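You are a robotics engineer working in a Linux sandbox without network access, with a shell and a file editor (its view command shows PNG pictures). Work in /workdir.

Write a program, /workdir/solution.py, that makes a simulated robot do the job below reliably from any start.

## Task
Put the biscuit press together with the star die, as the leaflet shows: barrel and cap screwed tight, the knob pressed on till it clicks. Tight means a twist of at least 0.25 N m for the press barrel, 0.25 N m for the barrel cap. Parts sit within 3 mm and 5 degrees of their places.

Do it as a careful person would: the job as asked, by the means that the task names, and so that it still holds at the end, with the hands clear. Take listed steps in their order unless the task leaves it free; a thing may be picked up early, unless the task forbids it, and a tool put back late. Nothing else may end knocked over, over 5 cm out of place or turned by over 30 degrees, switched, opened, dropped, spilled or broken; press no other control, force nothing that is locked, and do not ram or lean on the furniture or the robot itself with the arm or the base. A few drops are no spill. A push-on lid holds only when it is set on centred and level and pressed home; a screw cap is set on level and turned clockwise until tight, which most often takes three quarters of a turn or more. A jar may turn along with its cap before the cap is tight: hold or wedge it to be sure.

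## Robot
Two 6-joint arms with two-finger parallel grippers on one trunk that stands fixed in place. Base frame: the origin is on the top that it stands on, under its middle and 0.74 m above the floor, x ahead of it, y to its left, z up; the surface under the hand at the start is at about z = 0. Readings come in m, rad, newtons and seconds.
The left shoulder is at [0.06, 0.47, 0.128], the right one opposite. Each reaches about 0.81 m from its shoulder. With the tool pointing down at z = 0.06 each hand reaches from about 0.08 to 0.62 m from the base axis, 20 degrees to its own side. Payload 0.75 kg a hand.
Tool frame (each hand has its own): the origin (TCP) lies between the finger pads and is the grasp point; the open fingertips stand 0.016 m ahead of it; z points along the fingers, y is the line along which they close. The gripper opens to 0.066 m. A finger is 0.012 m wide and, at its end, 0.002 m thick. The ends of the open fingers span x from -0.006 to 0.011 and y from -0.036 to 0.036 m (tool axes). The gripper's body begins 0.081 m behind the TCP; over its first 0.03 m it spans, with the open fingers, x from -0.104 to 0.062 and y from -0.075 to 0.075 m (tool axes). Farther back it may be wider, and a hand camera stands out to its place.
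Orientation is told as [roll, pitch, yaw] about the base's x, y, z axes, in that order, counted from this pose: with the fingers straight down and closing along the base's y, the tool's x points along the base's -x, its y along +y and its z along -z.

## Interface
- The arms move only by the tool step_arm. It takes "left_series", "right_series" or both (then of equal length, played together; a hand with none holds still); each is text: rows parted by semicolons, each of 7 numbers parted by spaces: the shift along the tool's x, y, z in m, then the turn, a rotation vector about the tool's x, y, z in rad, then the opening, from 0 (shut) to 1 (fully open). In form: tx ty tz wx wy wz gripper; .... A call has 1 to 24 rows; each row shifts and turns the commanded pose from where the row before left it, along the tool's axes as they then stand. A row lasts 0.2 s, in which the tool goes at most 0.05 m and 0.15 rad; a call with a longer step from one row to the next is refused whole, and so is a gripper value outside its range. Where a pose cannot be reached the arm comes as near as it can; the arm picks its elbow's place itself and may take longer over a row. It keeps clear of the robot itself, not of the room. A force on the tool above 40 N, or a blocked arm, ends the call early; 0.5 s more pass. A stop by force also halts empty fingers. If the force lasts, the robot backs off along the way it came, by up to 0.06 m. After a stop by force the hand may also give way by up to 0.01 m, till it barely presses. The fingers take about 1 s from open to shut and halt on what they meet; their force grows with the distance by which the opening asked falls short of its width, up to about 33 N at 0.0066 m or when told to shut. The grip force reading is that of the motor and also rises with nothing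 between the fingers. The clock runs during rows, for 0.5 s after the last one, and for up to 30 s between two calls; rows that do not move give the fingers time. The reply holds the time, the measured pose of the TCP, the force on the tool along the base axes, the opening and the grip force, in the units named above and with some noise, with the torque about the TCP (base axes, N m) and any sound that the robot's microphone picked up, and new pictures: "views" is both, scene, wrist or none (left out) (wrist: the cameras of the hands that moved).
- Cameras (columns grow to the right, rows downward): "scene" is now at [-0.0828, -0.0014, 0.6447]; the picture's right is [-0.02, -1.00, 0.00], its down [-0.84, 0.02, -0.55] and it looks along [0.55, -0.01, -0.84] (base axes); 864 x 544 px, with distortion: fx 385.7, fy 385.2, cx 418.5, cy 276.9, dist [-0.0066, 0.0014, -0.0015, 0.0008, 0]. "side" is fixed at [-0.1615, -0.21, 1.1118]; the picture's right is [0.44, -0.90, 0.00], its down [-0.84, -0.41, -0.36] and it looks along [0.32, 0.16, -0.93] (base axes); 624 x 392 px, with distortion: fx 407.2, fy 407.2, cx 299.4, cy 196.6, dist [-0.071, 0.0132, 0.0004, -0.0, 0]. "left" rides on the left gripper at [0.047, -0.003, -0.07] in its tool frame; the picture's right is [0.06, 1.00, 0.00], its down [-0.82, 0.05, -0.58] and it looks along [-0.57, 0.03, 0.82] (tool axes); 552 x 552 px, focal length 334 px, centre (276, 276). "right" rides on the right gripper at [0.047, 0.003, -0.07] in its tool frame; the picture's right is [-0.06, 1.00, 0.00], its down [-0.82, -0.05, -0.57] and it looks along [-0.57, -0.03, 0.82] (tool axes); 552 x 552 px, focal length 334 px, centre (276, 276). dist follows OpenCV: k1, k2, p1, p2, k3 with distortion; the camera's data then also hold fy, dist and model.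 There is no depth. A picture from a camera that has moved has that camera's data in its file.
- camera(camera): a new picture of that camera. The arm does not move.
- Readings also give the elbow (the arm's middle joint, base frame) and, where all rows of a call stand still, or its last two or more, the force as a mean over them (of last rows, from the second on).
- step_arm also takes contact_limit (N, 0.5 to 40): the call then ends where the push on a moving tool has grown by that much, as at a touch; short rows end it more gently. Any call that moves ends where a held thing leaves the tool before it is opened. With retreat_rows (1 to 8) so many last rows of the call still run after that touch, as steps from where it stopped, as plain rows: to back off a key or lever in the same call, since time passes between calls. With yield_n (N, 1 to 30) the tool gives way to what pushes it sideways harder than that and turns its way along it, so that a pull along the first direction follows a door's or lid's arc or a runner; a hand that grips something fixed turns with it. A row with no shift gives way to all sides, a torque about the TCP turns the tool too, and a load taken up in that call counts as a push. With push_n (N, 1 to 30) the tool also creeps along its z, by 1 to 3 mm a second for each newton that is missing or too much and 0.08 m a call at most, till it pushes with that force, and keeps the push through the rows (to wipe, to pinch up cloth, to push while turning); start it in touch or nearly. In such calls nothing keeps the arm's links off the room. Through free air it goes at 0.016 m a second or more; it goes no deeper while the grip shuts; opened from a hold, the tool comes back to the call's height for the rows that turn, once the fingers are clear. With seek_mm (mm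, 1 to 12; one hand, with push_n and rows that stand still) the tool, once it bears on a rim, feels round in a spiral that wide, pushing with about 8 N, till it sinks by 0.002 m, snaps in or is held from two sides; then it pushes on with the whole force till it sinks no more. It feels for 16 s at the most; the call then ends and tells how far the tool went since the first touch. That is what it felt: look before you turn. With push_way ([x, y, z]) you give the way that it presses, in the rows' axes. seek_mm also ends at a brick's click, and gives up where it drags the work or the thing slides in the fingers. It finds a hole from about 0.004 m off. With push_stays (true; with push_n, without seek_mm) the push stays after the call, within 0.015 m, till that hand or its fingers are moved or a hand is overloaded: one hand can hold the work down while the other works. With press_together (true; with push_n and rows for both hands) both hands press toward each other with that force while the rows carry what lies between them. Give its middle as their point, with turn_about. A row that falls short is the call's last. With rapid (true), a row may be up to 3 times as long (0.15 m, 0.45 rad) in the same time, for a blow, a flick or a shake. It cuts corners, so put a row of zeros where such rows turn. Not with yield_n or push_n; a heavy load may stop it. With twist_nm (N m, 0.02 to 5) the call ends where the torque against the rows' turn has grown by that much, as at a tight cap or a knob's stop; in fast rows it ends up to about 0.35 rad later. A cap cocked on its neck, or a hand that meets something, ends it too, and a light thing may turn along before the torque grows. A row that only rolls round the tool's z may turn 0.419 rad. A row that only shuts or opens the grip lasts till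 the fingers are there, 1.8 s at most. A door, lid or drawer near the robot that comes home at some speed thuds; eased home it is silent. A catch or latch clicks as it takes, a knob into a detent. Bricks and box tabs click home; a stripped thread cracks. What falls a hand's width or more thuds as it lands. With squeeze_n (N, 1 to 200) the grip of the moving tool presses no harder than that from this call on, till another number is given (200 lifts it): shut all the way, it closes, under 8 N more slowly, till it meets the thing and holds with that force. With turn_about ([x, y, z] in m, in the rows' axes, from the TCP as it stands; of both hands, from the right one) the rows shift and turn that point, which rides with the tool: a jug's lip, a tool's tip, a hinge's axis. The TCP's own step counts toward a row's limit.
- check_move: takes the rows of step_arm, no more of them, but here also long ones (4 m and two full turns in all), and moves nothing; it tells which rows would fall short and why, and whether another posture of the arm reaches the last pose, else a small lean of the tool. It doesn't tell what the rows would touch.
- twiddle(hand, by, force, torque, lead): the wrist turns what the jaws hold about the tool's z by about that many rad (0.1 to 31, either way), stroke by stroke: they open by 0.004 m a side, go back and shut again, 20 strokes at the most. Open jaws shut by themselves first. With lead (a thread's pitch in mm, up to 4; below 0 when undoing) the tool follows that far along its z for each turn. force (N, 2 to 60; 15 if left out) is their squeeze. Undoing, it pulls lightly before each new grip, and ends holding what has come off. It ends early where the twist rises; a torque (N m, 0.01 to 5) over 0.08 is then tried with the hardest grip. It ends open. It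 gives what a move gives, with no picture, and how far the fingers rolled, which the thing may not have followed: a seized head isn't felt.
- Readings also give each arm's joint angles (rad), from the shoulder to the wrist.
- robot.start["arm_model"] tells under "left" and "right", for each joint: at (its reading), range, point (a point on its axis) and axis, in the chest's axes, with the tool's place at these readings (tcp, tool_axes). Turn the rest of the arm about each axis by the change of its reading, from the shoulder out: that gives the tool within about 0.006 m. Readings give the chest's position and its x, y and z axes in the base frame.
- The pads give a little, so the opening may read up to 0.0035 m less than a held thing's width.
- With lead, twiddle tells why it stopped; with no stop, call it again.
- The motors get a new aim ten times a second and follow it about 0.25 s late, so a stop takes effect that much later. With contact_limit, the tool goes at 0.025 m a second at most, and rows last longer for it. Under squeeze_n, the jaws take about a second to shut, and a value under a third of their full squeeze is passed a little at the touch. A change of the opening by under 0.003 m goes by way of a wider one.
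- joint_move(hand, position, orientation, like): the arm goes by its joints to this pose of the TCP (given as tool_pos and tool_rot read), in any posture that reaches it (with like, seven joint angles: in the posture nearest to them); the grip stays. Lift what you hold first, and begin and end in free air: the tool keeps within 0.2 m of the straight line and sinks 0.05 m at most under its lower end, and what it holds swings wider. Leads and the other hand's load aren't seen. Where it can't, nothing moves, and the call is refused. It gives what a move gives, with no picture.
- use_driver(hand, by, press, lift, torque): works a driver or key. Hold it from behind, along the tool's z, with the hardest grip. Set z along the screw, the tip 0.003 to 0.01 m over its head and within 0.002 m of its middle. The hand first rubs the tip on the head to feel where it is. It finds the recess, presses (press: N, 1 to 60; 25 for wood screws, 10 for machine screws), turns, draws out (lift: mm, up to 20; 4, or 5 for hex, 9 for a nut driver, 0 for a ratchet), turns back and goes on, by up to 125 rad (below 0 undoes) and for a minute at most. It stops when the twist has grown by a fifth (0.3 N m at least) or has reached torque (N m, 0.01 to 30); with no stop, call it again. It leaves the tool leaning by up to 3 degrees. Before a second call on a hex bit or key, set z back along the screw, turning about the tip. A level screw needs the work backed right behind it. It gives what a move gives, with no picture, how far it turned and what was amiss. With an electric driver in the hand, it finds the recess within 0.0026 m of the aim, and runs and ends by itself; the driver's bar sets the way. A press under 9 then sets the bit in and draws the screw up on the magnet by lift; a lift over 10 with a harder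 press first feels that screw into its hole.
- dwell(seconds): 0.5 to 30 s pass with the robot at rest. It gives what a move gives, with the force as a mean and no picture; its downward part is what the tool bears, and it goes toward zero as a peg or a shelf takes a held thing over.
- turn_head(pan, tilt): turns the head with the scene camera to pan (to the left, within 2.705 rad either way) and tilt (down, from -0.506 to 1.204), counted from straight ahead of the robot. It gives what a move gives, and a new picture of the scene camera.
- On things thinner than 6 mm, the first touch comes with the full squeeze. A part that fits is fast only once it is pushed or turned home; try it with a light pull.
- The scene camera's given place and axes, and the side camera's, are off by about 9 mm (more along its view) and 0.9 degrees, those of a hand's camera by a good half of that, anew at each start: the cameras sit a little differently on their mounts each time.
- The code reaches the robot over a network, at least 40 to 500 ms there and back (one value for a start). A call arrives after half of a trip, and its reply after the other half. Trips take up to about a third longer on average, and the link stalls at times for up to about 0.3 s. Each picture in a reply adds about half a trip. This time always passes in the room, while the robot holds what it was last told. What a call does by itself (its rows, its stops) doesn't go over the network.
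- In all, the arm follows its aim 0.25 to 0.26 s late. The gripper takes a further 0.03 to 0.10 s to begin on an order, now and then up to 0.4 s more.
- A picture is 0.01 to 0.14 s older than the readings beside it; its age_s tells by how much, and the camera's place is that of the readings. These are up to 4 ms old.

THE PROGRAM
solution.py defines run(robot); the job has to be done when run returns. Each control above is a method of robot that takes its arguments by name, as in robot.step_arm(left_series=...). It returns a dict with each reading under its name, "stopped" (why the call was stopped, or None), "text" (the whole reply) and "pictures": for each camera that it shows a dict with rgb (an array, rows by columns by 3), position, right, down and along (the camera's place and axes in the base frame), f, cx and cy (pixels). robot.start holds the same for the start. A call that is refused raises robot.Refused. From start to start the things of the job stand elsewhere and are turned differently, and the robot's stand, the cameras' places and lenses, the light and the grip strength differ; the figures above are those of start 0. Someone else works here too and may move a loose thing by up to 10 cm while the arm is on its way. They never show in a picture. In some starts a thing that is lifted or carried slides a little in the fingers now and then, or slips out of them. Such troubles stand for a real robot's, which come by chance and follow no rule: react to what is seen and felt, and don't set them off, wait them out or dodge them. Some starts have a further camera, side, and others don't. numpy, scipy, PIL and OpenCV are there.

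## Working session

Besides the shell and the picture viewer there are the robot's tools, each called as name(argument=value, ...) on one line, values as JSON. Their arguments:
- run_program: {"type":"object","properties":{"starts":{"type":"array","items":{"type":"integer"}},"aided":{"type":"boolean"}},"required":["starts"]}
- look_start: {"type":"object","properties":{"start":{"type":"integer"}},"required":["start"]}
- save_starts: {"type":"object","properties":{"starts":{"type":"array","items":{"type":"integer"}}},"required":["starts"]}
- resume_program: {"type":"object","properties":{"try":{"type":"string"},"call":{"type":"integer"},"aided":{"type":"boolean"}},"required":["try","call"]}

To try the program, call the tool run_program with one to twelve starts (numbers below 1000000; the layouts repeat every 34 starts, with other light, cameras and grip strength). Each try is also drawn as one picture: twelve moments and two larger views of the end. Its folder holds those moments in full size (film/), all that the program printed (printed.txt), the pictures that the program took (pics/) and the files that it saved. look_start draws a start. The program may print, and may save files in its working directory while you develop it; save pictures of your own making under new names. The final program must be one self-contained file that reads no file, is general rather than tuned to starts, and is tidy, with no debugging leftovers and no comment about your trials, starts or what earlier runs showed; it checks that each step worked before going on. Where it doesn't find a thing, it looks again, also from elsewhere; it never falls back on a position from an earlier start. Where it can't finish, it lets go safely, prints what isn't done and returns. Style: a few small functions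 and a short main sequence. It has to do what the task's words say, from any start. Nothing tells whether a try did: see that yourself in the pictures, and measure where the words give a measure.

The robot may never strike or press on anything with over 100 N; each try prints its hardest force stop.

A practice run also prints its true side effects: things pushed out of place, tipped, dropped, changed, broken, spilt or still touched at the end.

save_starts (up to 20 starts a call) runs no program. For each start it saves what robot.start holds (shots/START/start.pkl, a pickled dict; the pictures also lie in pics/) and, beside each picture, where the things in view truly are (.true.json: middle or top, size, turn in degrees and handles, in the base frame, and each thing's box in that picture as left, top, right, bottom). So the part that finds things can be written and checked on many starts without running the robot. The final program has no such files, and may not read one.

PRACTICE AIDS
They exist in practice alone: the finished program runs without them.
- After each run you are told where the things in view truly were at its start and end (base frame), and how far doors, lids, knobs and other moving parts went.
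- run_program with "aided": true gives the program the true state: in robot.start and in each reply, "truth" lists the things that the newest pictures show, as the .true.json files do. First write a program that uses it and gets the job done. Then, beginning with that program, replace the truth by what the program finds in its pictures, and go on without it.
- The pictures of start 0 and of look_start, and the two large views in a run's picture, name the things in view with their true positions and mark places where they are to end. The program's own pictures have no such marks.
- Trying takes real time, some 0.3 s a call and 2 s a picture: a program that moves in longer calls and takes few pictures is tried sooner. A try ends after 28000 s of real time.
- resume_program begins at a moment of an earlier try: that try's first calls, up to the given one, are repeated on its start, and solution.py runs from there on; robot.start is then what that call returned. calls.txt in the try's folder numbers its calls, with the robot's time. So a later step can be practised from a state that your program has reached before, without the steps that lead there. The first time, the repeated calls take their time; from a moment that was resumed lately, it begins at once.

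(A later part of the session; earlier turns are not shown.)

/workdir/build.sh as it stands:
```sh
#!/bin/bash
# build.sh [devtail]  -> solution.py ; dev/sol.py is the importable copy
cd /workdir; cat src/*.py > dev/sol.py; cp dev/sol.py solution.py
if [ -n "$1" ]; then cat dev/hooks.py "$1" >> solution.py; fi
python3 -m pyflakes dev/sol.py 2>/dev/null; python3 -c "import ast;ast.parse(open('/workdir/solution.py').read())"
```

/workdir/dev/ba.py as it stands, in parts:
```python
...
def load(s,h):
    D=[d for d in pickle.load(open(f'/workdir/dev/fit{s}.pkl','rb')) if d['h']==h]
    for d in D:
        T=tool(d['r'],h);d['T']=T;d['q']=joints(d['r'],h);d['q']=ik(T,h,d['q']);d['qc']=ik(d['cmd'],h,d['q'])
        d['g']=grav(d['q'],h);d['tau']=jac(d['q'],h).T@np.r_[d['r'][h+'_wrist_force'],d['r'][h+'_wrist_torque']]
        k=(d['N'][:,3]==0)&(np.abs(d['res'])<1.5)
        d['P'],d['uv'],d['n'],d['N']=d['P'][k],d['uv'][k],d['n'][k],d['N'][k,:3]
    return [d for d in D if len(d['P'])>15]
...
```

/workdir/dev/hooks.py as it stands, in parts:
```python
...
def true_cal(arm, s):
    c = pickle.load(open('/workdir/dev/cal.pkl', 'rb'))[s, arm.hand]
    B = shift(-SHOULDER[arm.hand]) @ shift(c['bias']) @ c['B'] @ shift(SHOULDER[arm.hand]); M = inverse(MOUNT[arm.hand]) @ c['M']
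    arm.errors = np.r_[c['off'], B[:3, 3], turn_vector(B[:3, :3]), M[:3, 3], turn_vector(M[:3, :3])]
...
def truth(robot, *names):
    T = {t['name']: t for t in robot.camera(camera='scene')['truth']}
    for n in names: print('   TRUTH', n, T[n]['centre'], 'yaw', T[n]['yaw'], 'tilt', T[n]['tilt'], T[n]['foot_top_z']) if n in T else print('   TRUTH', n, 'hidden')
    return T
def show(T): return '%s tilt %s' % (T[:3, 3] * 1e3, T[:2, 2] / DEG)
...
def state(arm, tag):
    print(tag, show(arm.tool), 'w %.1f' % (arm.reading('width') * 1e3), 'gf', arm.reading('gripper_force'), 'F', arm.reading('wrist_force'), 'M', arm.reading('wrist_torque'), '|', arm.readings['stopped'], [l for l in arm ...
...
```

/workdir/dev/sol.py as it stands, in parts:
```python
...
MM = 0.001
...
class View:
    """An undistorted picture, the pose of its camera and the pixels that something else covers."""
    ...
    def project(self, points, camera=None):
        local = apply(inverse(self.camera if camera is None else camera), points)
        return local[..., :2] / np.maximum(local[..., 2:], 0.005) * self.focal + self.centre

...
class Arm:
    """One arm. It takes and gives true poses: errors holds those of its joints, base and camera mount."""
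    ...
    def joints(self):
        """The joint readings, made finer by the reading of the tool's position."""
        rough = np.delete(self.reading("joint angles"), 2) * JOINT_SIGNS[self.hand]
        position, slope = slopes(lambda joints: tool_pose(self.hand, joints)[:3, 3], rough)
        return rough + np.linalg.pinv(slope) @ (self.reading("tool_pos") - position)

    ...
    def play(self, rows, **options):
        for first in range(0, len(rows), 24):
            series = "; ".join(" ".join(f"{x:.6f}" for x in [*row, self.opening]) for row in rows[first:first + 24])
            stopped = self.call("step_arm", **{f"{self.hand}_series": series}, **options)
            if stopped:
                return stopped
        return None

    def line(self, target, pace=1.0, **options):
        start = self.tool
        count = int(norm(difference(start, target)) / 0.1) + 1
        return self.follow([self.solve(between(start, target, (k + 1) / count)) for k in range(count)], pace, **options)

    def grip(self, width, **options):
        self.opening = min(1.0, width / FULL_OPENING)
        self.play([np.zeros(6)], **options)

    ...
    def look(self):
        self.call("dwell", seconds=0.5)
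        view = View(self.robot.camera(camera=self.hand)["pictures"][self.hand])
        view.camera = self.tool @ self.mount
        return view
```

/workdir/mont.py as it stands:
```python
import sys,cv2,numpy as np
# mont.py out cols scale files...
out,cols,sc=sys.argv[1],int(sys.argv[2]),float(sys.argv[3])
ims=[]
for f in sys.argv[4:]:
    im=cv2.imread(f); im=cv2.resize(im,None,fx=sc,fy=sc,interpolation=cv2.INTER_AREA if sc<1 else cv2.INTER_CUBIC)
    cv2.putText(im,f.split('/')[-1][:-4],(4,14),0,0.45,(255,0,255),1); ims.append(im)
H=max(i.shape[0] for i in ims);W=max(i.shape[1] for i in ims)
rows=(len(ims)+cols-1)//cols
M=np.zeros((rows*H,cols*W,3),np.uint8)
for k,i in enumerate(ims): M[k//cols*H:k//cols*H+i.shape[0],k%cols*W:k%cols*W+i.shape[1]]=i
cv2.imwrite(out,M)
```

resume_program(try="007_start0", call=52, aided=true)

```text
start 0: the program ran to its end; ended at 228 s after 56 calls; force stops 0; side effects: press barrel is still touched; picture: runs/008_start0/film.png
truly, at the start (base frame, m): die ring middle [0.174, -0.003, 0.009], turned 113.0 degrees; star die middle [0.178, -0.185, 0.019], turned 90.0 degrees; plunger middle [0.084, 0.276, 0.078], turned -90.0 degrees; finger grip middle [0.288, -0.16, 0.019], turned -90.0 degrees; stop sleeve middle [0.048, -0.088, 0.012], turned -167.0 degrees; press barrel middle [0.408, 0.281, 0.055], turned 87.0 degrees; barrel cap middle [0.189, 0.296, 0.016], turned -111.0 degrees; plunger knob middle [0.096, 0.035, 0.015], turned 46.0 degrees; ribbon die middle [0.178, -0.26, 0.019], turned 90.0 degrees; yellow t-shirt middle [0.2, -0.693, 0.011]; barrel board middle [0.238, 0.22, 0.004], turned -90.0 degrees; die board middle [0.238, -0.185, 0.008], turned -90.0 degrees
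truly, at the end (base frame, m): die ring middle [0.178, -0.009, 0.009], turned 113.0 degrees; star die middle [0.179, -0.009, 0.007], turned 95.0 degrees; plunger middle [0.084, 0.276, 0.078], turned -90.0 degrees; finger grip middle [0.288, -0.16, 0.019], turned -90.0 degrees; stop sleeve middle [0.048, -0.088, 0.012], turned -167.0 degrees; press barrel middle [0.178, -0.01, 0.073], turned 29.0 degrees; barrel cap middle [0.189, 0.296, 0.016], turned -111.0 degrees; plunger knob middle [0.096, 0.035, 0.015], turned 46.0 degrees; flower die middle [0.178, -0.11, 0.019], turned 90.0 degrees; die board middle [0.238, -0.185, 0.008], turned -90.0 degrees; barrel board middle [0.238, 0.22, 0.004], turned -90.0 degrees; ribbon die middle [0.178, -0.26, 0.019], turned 90.0 degrees; press leaflet middle [0.497, 0.017, 0.133], turned -85.0 degrees; yellow t-shirt middle [0.2, -0.693, 0.011]
 fit barrel [407.49 280.13   0.  ] tilt [0. 0.] share 0.94
at grasp True [407.37 279.89 111.81] tilt [-0.17  0.06] w 66.0 gf 0.0 F [ 0.9 -0.7 -1.4] M [ 0.02 -0.07 -0.04] | None []
shut [407.47 279.99 112.01] tilt [-0.15  0.05] w 52.2 gf 32.6 F [ 1.3 -0.4 -0.2] M [-0.13 -0.1  -0.02] | None []
lifted [406.24 280.92 161.99] tilt [-1.2   0.63] w 52.2 gf 32.5 F [ 1.1  0.5 -6.4] M [-0.07 -0.26  0.04] | None []
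  fit barrel [406.84 281.02  49.99] tilt [-0.33  0.08] share 0.43
  in hand [ -0.24   0.19 112.01] tilt [ 0.15 -0.03] -> [ -3.13   0.41 111.95] tilt [ 1.68 -0.11]
  fit barrel [187.23  24.71  57.73] tilt [ 0.05 -0.86] share 0.46
[ -2.27   0.45 111.61] tilt [ 1.21 -0.1 ]
  fit ring [178.  -4.   0.] tilt [0. 0.] share 0.00
  fit ring [176.74  -4.92   0.  ] tilt [0. 0.] share 0.92
over ring True [176.87  -5.07 134.18] tilt [-0.42  1.12] w 52.2 gf 32.8 F [ 1.4 -2.2  1.7] M [0.23 0.1  0.  ] | None []
[177.04  -4.98  22.55] tilt [0.03 0.02]
down [177.06  -5.97 133.68] tilt [-0.35  0.84] w 52.2 gf 33.3 F [ 1.5 -5.1  2.5] M [ 0.26  0.11 -0.02] | None []
     [177.36  -6.43  22.04] tilt [-0.04  0.31]
down [176.86  -6.34 130.87] tilt [-0.33  0.71] w 52.2 gf 33.2 F [ 1.1 -4.9  2.2] M [0.27 0.16 0.01] | None []
     [177.21  -7.04  19.23] tilt [-0.06  0.43]
down [177.07  -5.91 129.18] tilt [-0.32  0.73] w 52.2 gf 33.3 F [ 2.  -4.7  4.5] M [ 0.23  0.09 -0.01] | None []
     [177.44  -6.58  17.54] tilt [-0.07  0.41]
down [177.28  -6.   127.79] tilt [-0.21  0.69] w 52.2 gf 32.7 F [ 3.2 -7.7 11.6] M [0.36 0.05 0.  ] | None []
     [177.87  -6.76  16.16] tilt [-0.19  0.46]
down [177.27  -6.2  127.69] tilt [-0.13  0.38] w 52.2 gf 32.5 F [ 2.8 -7.  14.1] M [0.41 0.04 0.01] | None []
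     [178.01  -7.55  16.06] tilt [-0.26  0.76]
down [177.26  -6.51 127.59] tilt [-0.    0.02] w 52.2 gf 33.0 F [ 3.1 -5.6 15.4] M [0.39 0.03 0.  ] | None []
     [178.24  -8.55  15.98] tilt [-0.39  1.12]
down [177.14  -7.31 127.38] tilt [ 0.07 -0.31] w 52.2 gf 32.5 F [ 2.4 -5.4 17.8] M [ 0.4   0.04 -0.03] | None []
     [178.26 -10.01  15.78] tilt [-0.46  1.46]
down [177.23  -7.71 127.38] tilt [ 0.12 -0.53] w 52.2 gf 32.7 F [ 2.  -4.3 19.9] M [ 0.43 -0.01 -0.02] | None []
     [178.46 -10.83  15.79] tilt [-0.51  1.67]
  fit barrel [177.76 -11.36  16.34] tilt [-0.07  1.97] share 0.48
   TRUTH die ring [0.178, -0.009, 0.009] yaw 113.0 tilt 1 [0.0, 0.019]
   TRUTH star die [0.179, -0.009, 0.007] yaw 95.0 tilt 1 [0.004, 0.01]
   TRUTH press barrel [0.178, -0.01, 0.073] yaw 29.0 tilt 1 [0.017, 0.128]
```

```bash
cd /workdir; python3 mont.py v/a.png 3 1 runs/008_start0/o0*.png; tail -2 runs/008_start0/calls.txt
```

```text
107 227.4 s camera
108 227.9 s camera
```

View /workdir/v/a.png

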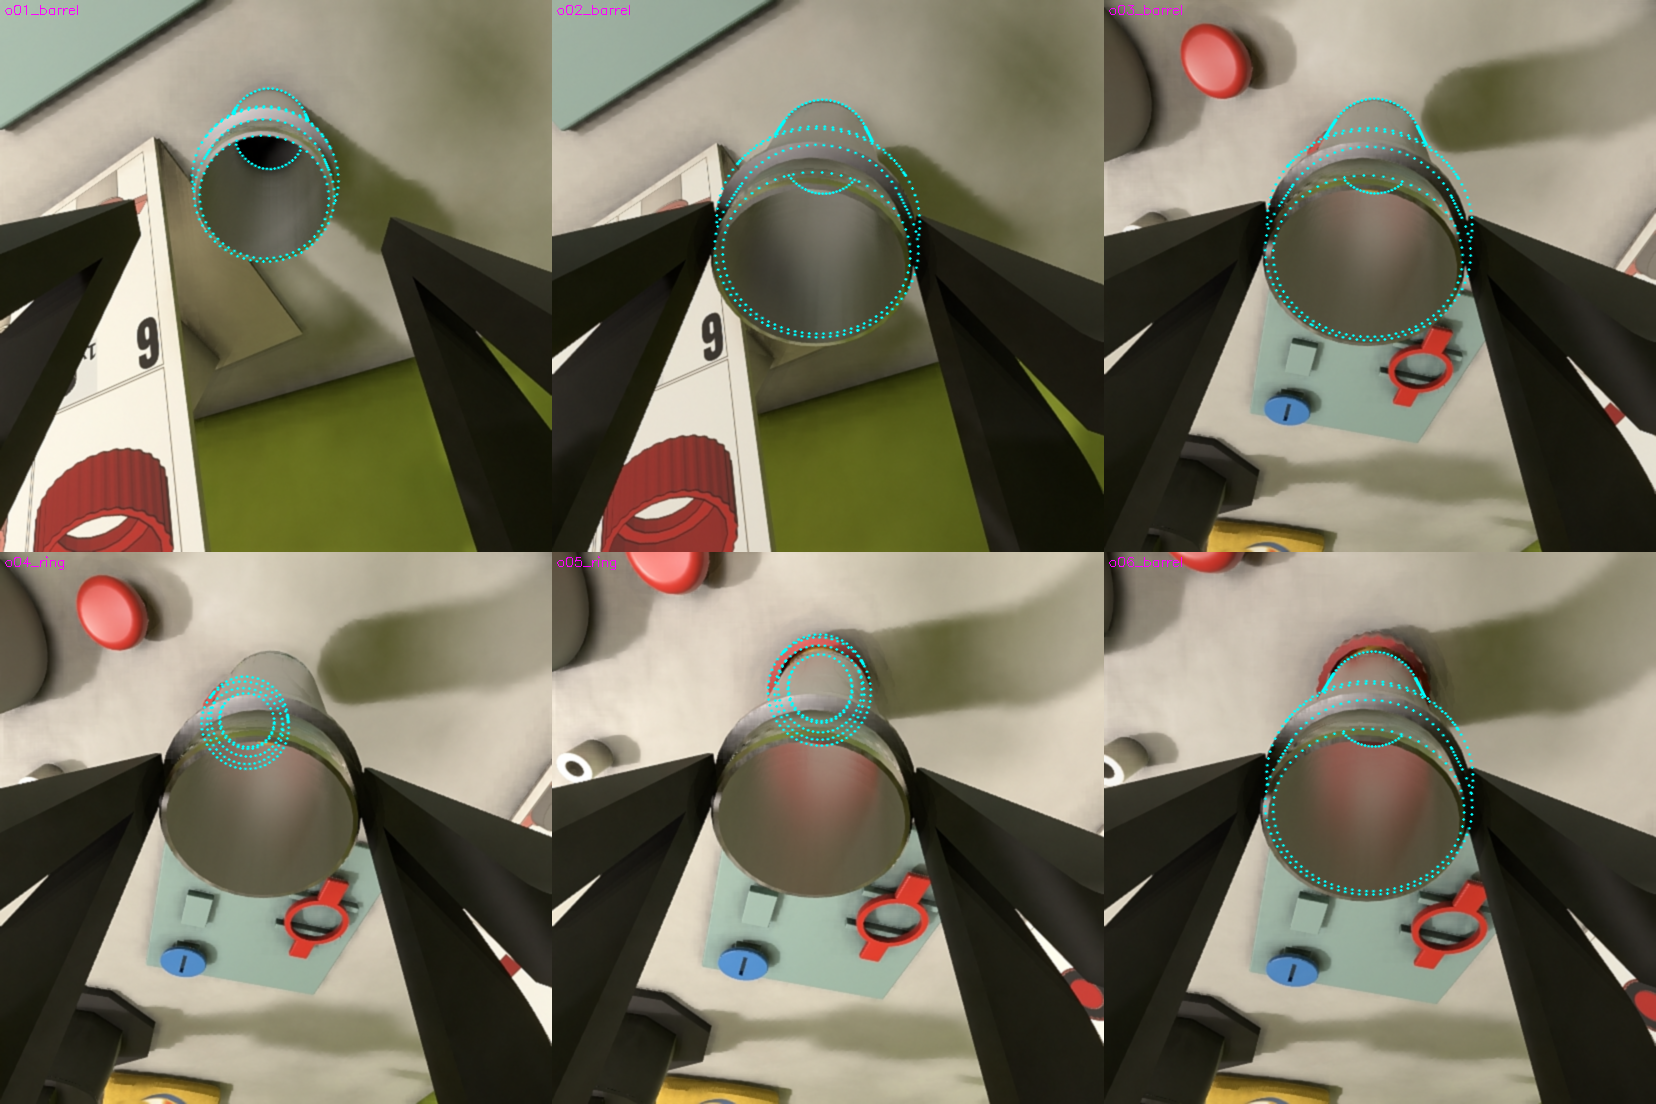

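```bash
cd /workdir; cat > dev/e3.py <<'EOF'
def run(robot):
    readings = dict(robot.start); readings.update(robot.dwell(seconds=.5)); arm = Arm(robot, 'left', readings); true_cal(arm, 0); arm.opening = 0
    H = pickle.load(open('/workdir/dev/H.pkl', 'rb')); print(arm.joints)
    for k in range(5):
        arm.play([[0, 0, 0, 0, 0, .1]] * 5, push_n=5); state(arm, 'turn'); print('    ', show(arm.tool @ H))
        truth(robot, 'die ring', 'press barrel')
    arm.look()
    arm.play([[0, 0, 0, 0, 0, 0]] * 5, push_n=10, seek_mm=4); state(arm, 'seek'); print('    ', show(arm.tool @ H))
    truth(robot, 'die ring', 'press barrel')
    arm.look()
EOF
./build.sh dev/e3.py
```

```text
(no output)
```

resume_program(try="008_start0", call=108, aided=true)

```text
start 0: the program ran to its end; ended at 259 s after 17 calls; force stops 0; side effects: press barrel is still touched; picture: runs/009_start0/film.png
truly, at the start (base frame, m): die ring middle [0.174, -0.003, 0.009], turned 113.0 degrees; star die middle [0.178, -0.185, 0.019], turned 90.0 degrees; plunger middle [0.084, 0.276, 0.078], turned -90.0 degrees; finger grip middle [0.288, -0.16, 0.019], turned -90.0 degrees; stop sleeve middle [0.048, -0.088, 0.012], turned -167.0 degrees; press barrel middle [0.408, 0.281, 0.055], turned 87.0 degrees; barrel cap middle [0.189, 0.296, 0.016], turned -111.0 degrees; plunger knob middle [0.096, 0.035, 0.015], turned 46.0 degrees; ribbon die middle [0.178, -0.26, 0.019], turned 90.0 degrees; yellow t-shirt middle [0.2, -0.693, 0.011]; barrel board middle [0.238, 0.22, 0.004], turned -90.0 degrees; die board middle [0.238, -0.185, 0.008], turned -90.0 degrees
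truly, at the end (base frame, m): die ring middle [0.182, -0.015, 0.009], turned -15.0 degrees; star die middle [0.184, -0.014, 0.007], turned -40.0 degrees; plunger middle [0.084, 0.276, 0.078], turned -90.0 degrees; finger grip middle [0.288, -0.16, 0.019], turned -90.0 degrees; stop sleeve middle [0.048, -0.088, 0.012], turned -167.0 degrees; press barrel middle [0.182, -0.015, 0.07], turned -102.0 degrees; barrel cap middle [0.189, 0.296, 0.016], turned -111.0 degrees; plunger knob middle [0.096, 0.035, 0.015], turned 46.0 degrees; flower die middle [0.178, -0.11, 0.019], turned 90.0 degrees; die board middle [0.238, -0.185, 0.008], turned -90.0 degrees; ribbon die middle [0.178, -0.26, 0.019], turned 90.0 degrees; barrel board middle [0.238, 0.22, 0.004], turned -90.0 degrees; press leaflet middle [0.496, 0.017, 0.133], turned -85.0 degrees; yellow t-shirt middle [0.2, -0.693, 0.011]
[-1.31  0.46  1.23 -0.06  1.42 -0.01]
turn [174.41  -7.93 129.91] tilt [-0.14 -0.71] w 47.0 gf 32.7 F [ 0.1 -0.9 12.2] M [0.35 0.38 0.07] | None []
     [174.03 -11.62  18.34] tilt [0.33 1.9 ]
   TRUTH die ring [0.176, -0.008, 0.009] yaw 85.0 tilt 0 [0.0, 0.018]
   TRUTH press barrel [0.174, -0.008, 0.073] yaw 12.0 tilt 1 [0.017, 0.128]
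turn [172.81  -8.52 130.06] tilt [-0.36 -0.73] w 47.0 gf 32.8 F [-1.1 -0.5 12.3] M [0.37 0.32 0.11] | None []
     [170.88 -11.92  18.49] tilt [1.11 1.68]
   TRUTH die ring [0.175, -0.009, 0.009] yaw 59.0 tilt 0 [0.0, 0.018]
   TRUTH press barrel [0.173, -0.009, 0.073] yaw -17.0 tilt 1 [0.017, 0.128]
turn [173.24  -7.23 130.12] tilt [-0.21 -0.22] w 47.0 gf 32.7 F [-2.7  3.3  8.1] M [0.44 0.2  0.1 ] | None []
     [170.82  -8.82  18.52] tilt [1.32 0.7 ]
   TRUTH die ring [0.175, -0.008, 0.009] yaw 31.0 tilt 0 [0.0, 0.018]
   TRUTH press barrel [0.174, -0.007, 0.073] yaw -45.0 tilt 0 [0.018, 0.128]
turn [173.24  -7.43 130.11] tilt [-0.2  -0.26] w 47.0 gf 32.6 F [-0.9  0.8 12.5] M [0.69 0.17 0.05] | None []
     [170.53  -7.99  18.51] tilt [1.41 0.15]
   TRUTH die ring [0.175, -0.009, 0.009] yaw 3.0 tilt 0 [0.0, 0.018]
   TRUTH press barrel [0.174, -0.007, 0.073] yaw -74.0 tilt 0 [0.018, 0.128]
turn [173.75  -6.84 130.14] tilt [-0.14 -0.  ] w 47.0 gf 32.4 F [ 0.1 -2.7  9.2] M [0.58 0.03 0.05] | None []
     [171.43  -5.77  18.53] tilt [ 1.14 -0.68]
   TRUTH die ring [0.174, -0.008, 0.009] yaw -24.0 tilt 0 [0.0, 0.018]
   TRUTH press barrel [0.174, -0.006, 0.073] yaw -103.0 tilt 1 [0.017, 0.129]
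seek [181.15 -14.2  126.96] tilt [ 1.13 -0.9 ] w 46.4 gf 32.2 F [ 5.4 -6.1 19.6] M [ 0.52 -0.05 -0.08] | None ['the left tool went since the first touch: [0.0072, -0.007, -0.0031]']
     [181.32 -14.85  15.33] tilt [-0.14  0.21]
   TRUTH die ring [0.183, -0.014, 0.009] yaw -15.0 tilt 0 [0.0, 0.018]
   TRUTH press barrel [0.182, -0.014, 0.07] yaw -102.0 tilt 0 [0.015, 0.125]
```

```bash
cd /workdir; tail -1 runs/009_start0/calls.txt; cat > dev/e4.py <<'EOF'
def run(robot):
    readings = dict(robot.start); readings.update(robot.dwell(seconds=.5)); arm = Arm(robot, 'left', readings); true_cal(arm, 0); arm.opening = 0
    def rel():
        T = {t['name']: t for t in robot.camera(camera='scene')['truth']}; a, b = T['die ring'], T['press barrel']
        print('     ring', a['centre'], a['yaw'], 'barrel', b['centre'], b['yaw'], 'rel', (b['yaw'] - a['yaw']) % 360, 'tilt', a['tilt'], b['tilt'], 'j5 %.2f' % arm.joints[5])
    for push in (3, 15, 30):
        arm.play([[0, 0, 0, 0, 0, 0]] * 3, push_n=2); state(arm, 'relax')
        arm.grip(0.062); arm.play([[0, 0, 0, 0, 0, -.3]] * 14); state(arm, 'back'); rel(); arm.grip(0); state(arm, 'shut')
        for k in range(4):
            arm.play([[0, 0, 0, 0, 0, .13]] * 8, push_n=push); state(arm, 'turn %d' % push); rel()
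EOF
./build.sh dev/e4.py
```

```text
125 258.7 s camera
```

resume_program(try="009_start0", call=125, aided=true)

```text
start 0: the program ran to its end; ended at 316 s after 40 calls; force stops 2, the hardest at 42 N; side effects: none; picture: runs/010_start0/film.png
truly, at the start (base frame, m): die ring middle [0.174, -0.003, 0.009], turned 113.0 degrees; star die middle [0.178, -0.185, 0.019], turned 90.0 degrees; plunger middle [0.084, 0.276, 0.078], turned -90.0 degrees; finger grip middle [0.288, -0.16, 0.019], turned -90.0 degrees; stop sleeve middle [0.048, -0.088, 0.012], turned -167.0 degrees; press barrel middle [0.408, 0.281, 0.055], turned 87.0 degrees; barrel cap middle [0.189, 0.296, 0.016], turned -111.0 degrees; plunger knob middle [0.096, 0.035, 0.015], turned 46.0 degrees; ribbon die middle [0.178, -0.26, 0.019], turned 90.0 degrees; yellow t-shirt middle [0.2, -0.693, 0.011]; barrel board middle [0.238, 0.22, 0.004], turned -90.0 degrees; die board middle [0.238, -0.185, 0.008], turned -90.0 degrees
truly, at the end (base frame, m): die ring middle [0.131, -0.093, 0.029], turned -109.0 degrees; star die middle [0.129, -0.093, 0.027], turned -119.0 degrees; plunger middle [0.084, 0.276, 0.078], turned -90.0 degrees; finger grip middle [0.281, -0.19, 0.019], turned -86.0 degrees; stop sleeve middle [0.048, -0.088, 0.012], turned -167.0 degrees; press barrel middle [0.19, -0.107, 0.032], turned 64.0 degrees; barrel cap middle [0.189, 0.296, 0.016], turned -111.0 degrees; plunger knob middle [0.096, 0.035, 0.015], turned 46.0 degrees; flower die middle [0.168, -0.149, 0.019], turned 94.0 degrees; die board middle [0.234, -0.219, 0.008], turned -86.0 degrees; barrel board middle [0.238, 0.22, 0.004], turned -90.0 degrees; ribbon die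 middle [0.18, -0.297, 0.019], turned 94.0 degrees; press leaflet middle [0.496, 0.017, 0.133], turned -85.0 degrees; yellow t-shirt middle [0.2, -0.693, 0.011]
-0.06, 0.069] 48.0 rel 140.0 tilt 0 0 j5 0.30
turn 15 [175.18 -22.18  49.77] tilt [ 0.98 -2.44] w 0.0 gf 25.4 F [ 4.  -6.  17.2] M [-0.28  0.15  0.17] | None []
     ring [0.164, -0.084, 0.009] -151.0 barrel [0.164, -0.083, 0.069] -11.0 rel 140.0 tilt 1 1 j5 1.35
turn 15 [169.14 -24.43  50.89] tilt [ 0.29 -2.92] w 0.0 gf 25.7 F [ 2.5 -5.7 19.2] M [-0.16  0.78  0.3 ] | None []
     ring [0.107, -0.046, 0.01] 126.0 barrel [0.108, -0.044, 0.07] -70.0 rel 164.0 tilt 2 2 j5 2.38
relax [167.22 -18.9   51.63] tilt [-0.09 -1.23] w 0.0 gf 25.5 F [-2.   5.6  6.7] M [-0.41  0.33  0.14] | None []
back [167.55 -15.62  44.03] tilt [-0.02  0.12] w 62.4 gf 0.2 F [ 0.3 -3.1  2.8] M [ 0.26  0.04 -0.03] | None []
     ring [0.131, -0.093, 0.029] -109.0 barrel [0.19, -0.107, 0.032] 64.0 rel 173.0 tilt 87 87 j5 -1.78
shut [167.45 -15.51  43.63] tilt [-0.04  0.17] w 0.0 gf 25.2 F [-2.   6.1  1.3] M [-0.26 -0.1   0.01] | None []
turn 30 [165.79 -19.73  17.17] tilt [ 0.18 -1.19] w 0.0 gf 25.6 F [-0.3  4.1 25.4] M [ 0.67  0.17 -0.08] | None []
     ring [0.131, -0.093, 0.029] -109.0 barrel [0.19, -0.107, 0.032] 64.0 rel 173.0 tilt 87 87 j5 -0.75
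turn 30 [157.99 -23.48  17.37] tilt [-0.33 -2.21] w 0.0 gf 25.9 F [-5.5  8.3 28.4] M [ 0.29 -0.08  0.1 ] | None []
     ring [0.131, -0.093, 0.029] -109.0 barrel [0.19, -0.107, 0.032] 64.0 rel 173.0 tilt 87 87 j5 0.28
turn 30 [158.36 -24.41  17.59] tilt [-0.05 -2.55] w 0.0 gf 0.0 F [ 1.1 -3.5  1.3] M [-0.03 -0.02  0.  ] | stopped in row 4 (left hand): the force on the tool passed its limit at 42 N (the readings are from after the stop); the commanded pose is now the measured one ['stops so far: 1, the hardest at 42 N', 'stopped in row 4 (left hand): the force on the tool passed its limit at 42 N (the readings are from after the stop); the commanded pose is now the measured one']
     ring [0.131, -0.093, 0.029] -109.0 barrel [0.19, -0.107, 0.032] 64.0 rel 173.0 tilt 87 87 j5 0.65
turn 30 [155.04 -26.7   17.59] tilt [-0.22 -3.57] w 3.1 gf 1.6 F [0.8 0.9 3.3] M [-0.08 -0.14  0.01] | stopped in row 8 (left hand): the force on the tool passed its limit at 40 N (the readings are from after the stop); the commanded pose is now the measured one ['stops so far: 2, the hardest at 42 N', 'stopped in row 8 (left hand): the force on the tool passed its limit at 40 N (the readings are from after the stop); the commanded pose is now the measured one']
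     ring [0.131, -0.093, 0.029] -109.0 barrel [0.19, -0.107, 0.032] 64.0 rel 173.0 tilt 87 87 j5 1.40
```

```bash
cd /workdir; head -32 runs/010_start0/printed.txt | cut -c1-330
```

```text
relax [174.9  -12.97 127.37] tilt [ 0.55 -0.22] w 46.8 gf 32.4 F [-2.1 11.1 -0.3] M [-0.39 -0.17  0.02] | None []
back [172.32 -13.34 125.51] tilt [0.21 0.27] w 61.9 gf 0.1 F [-1.6  4.2 -0.2] M [ 0.05 -0.06  0.02] | None []
     ring [0.176, -0.014, 0.009] -15.0 barrel [0.176, -0.014, 0.07] -102.0 rel 273.0 tilt 0 0 j5 -1.71
shut [171.92 -13.42 124.99] tilt [0.07 0.34] w 52.5 gf 33.4 F [0.1 0.2 3.7] M [ 0.3  -0.08 -0.02] | None []
turn 3 [173.09 -15.14 124.31] tilt [ 0.42 -0.14] w 52.5 gf 32.8 F [ 1.8 -3.4  6.6] M [ 0.06 -0.03  0.02] | None []
     ring [0.18, -0.018, 0.009] -51.0 barrel [0.179, -0.019, 0.07] -168.0 rel 243.0 tilt 1 1 j5 -0.68
turn 3 [174.07 -15.94 123.92] tilt [ 0.62 -0.62] w 52.5 gf 32.9 F [-0.4  2.7  6. ] M [-0.37 -0.06  0.07] | None []
     ring [0.176, -0.023, 0.009] -73.0 barrel [0.175, -0.023, 0.07] 133.0 rel 206.0 tilt 1 1 j5 0.36
turn 3 [171.2  -14.83 123.78] tilt [ 0.31 -0.16] w 52.5 gf 32.6 F [-1.   1.7  4.2] M [0.   0.09 0.02] | None []
     ring [0.166, -0.018, 0.009] -103.0 barrel [0.166, -0.018, 0.069] 73.0 rel 176.0 tilt 0 0 j5 1.40
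turn 3 [170.88 -16.03 123.26] tilt [ 0.36 -0.47] w 52.5 gf 33.0 F [-0.6 -0.9  4.1] M [-0.2   0.03  0.07] | None []
     ring [0.166, -0.012, 0.009] -127.0 barrel [0.166, -0.013, 0.069] 13.0 rel 140.0 tilt 0 0 j5 2.43
relax [170.78 -16.02 123.25] tilt [ 0.25 -0.43] w 52.5 gf 33.0 F [-0.3  1.2  9.6] M [0.13 0.12 0.01] | None []
back [170.54 -14.51 116.06] tilt [0.04 0.23] w 62.5 gf 0.3 F [-1.4  5.3 -0.4] M [-0.05 -0.03  0.  ] | None []
     ring [0.208, -0.024, 0.009] -57.0 barrel [0.209, -0.024, 0.069] 83.0 rel 140.0 tilt 0 0 j5 -1.75
shut [170.66 -14.21 115.57] tilt [0.05 0.45] w 0.0 gf 25.6 F [-2.5 11.8 -2.3] M [-0.22 -0.09  0.01] | None []
turn 15 [169.61 -15.5   74.26] tilt [ 0.22 -0.22] w 0.0 gf 26.0 F [ 0.2 -2.1  3.4] M [0.22 0.03 0.01] | None []
     ring [0.226, -0.022, 0.009] -67.0 barrel [0.226, -0.022, 0.069] 72.0 rel 139.0 tilt 0 0 j5 -0.72
turn 15 [175.16 -20.31  50.34] tilt [ 1.2  -1.75] w 0.0 gf 25.7 F [ 3.1 -2.4 19.3] M [-0.44 -0.59  0.38] | None []
     ring [0.223, -0.059, 0.009] -92.0 barrel [0.223, -0.06, 0.069] 48.0 rel 140.0 tilt 0 0 j5 0.30
turn 15 [175.18 -22.18  49.77] tilt [ 0.98 -2.44] w 0.0 gf 25.4 F [ 4.  -6.  17.2] M [-0.28  0.15  0.17] | None []
     ring [0.164, -0.084, 0.009] -151.0 barrel [0.164, -0.083, 0.069] -11.0 rel 140.0 tilt 1 1 j5 1.35
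turn 15 [169.14 -24.43  50.89] tilt [ 0.29 -2.92] w 0.0 gf 25.7 F [ 2.5 -5.7 19.2] M [-0.16  0.78  0.3 ] | None []
     ring [0.107, -0.046, 0.01] 126.0 barrel [0.108, -0.044, 0.07] -70.0 rel 164.0 tilt 2 2 j5 2.38
relax [167.22 -18.9   51.63] tilt [-0.09 -1.23] w 0.0 gf 25.5 F [-2.   5.6  6.7] M [-0.41  0.33  0.14] | None []
back [167.55 -15.62  44.03] tilt [-0.02  0.12] w 62.4 gf 0.2 F [ 0.3 -3.1  2.8] M [ 0.26  0.04 -0.03] | None []
     ring [0.131, -0.093, 0.029] -109.0 barrel [0.19, -0.107, 0.032] 64.0 rel 173.0 tilt 87 87 j5 -1.78
shut [167.45 -15.51  43.63] tilt [-0.04  0.17] w 0.0 gf 25.2 F [-2.   6.1  1.3] M [-0.26 -0.1   0.01] | None []
turn 30 [165.79 -19.73  17.17] tilt [ 0.18 -1.19] w 0.0 gf 25.6 F [-0.3  4.1 25.4] M [ 0.67  0.17 -0.08] | None []
     ring [0.131, -0.093, 0.029] -109.0 barrel [0.19, -0.107, 0.032] 64.0 rel 173.0 tilt 87 87 j5 -0.75
turn 30 [157.99 -23.48  17.37] tilt [-0.33 -2.21] w 0.0 gf 25.9 F [-5.5  8.3 28.4] M [ 0.29 -0.08  0.1 ] | None []
     ring [0.131, -0.093, 0.029] -109.0 barrel [0.19, -0.107, 0.032] 64.0 rel 173.0 tilt 87 87 j5 0.28
```

```bash
cd /workdir
cat > dev/t3.py <<'EOF'
import pickle,kin
from sol import *
np.set_printoptions(precision=2,suppress=True,linewidth=200)
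cal=pickle.load(open('/workdir/dev/cal.pkl','rb'))
ims=[]
for s in (0,9,12):
    T,L=pickle.load(open(f'/workdir/runs/004_start{s}/log.pkl','rb'))
    for h in ('left','right'):
        D=[d for d in L if d['h']==h and 'g' not in d and d['r'][h+'_width']>.06]
        med=np.median([d['pic']['rgb'] for d in D],0).astype(np.uint8); v=View(D[0]['pic']); v.camera=cal[s,h]['M']; w=np.mean([d['r'][h+'_width'] for d in D])*500
        row=[]
        for sg in (-1,1):
            P=np.array([[8,w,16],[-3.5,w,16],[8,w+2,16],[-3.5,w+2,16],[28,w+5,-55],[-28,w+5,-55],[28,w+29,-55],[-28,w+29,-55]])*[1,sg,1]*MM
            u=v.project(P);c=u[:4].mean(0);S=4
            A=np.array([[S,0,140-c[0]*S],[0,S,140-c[1]*S]]);im=cv2.warpAffine(np.ascontiguousarray(med[...,::-1]),A,(280,280),flags=cv2.INTER_CUBIC)
            im=(255*(im/255.)**.6).astype(np.uint8)
            U=(u@A[:,:2].T+A[:,2]).round().astype(int)
            for a,b in [(0,1),(0,2),(1,3),(2,3),(0,4),(1,5),(2,6),(3,7)]: cv2.line(im,tuple(U[a]),tuple(U[b]),(0,0,255),1,cv2.LINE_AA)
            row.append(im)
        ims.append(np.vstack(row)); print(s,h,w,cal[s,h]['M'][:3,3]*1e3)
cv2.imwrite('/workdir/v/a.png',np.hstack(ims))
EOF
cd dev; python3 t3.py
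```

```text
0 left 32.99999999999999 [ 43.8    0.43 -63.04]
0 right 33.199999999999996 [ 49.    -1.5  -70.91]
9 left 32.89999999999999 [ 51.03   1.15 -70.63]
9 right 33.050000000000004 [ 41.18   2.23 -69.94]
12 left 33.09999999999999 [ 48.17  -2.41 -66.85]
12 right 33.09999999999999 [ 48.57   3.89 -73.98]
```

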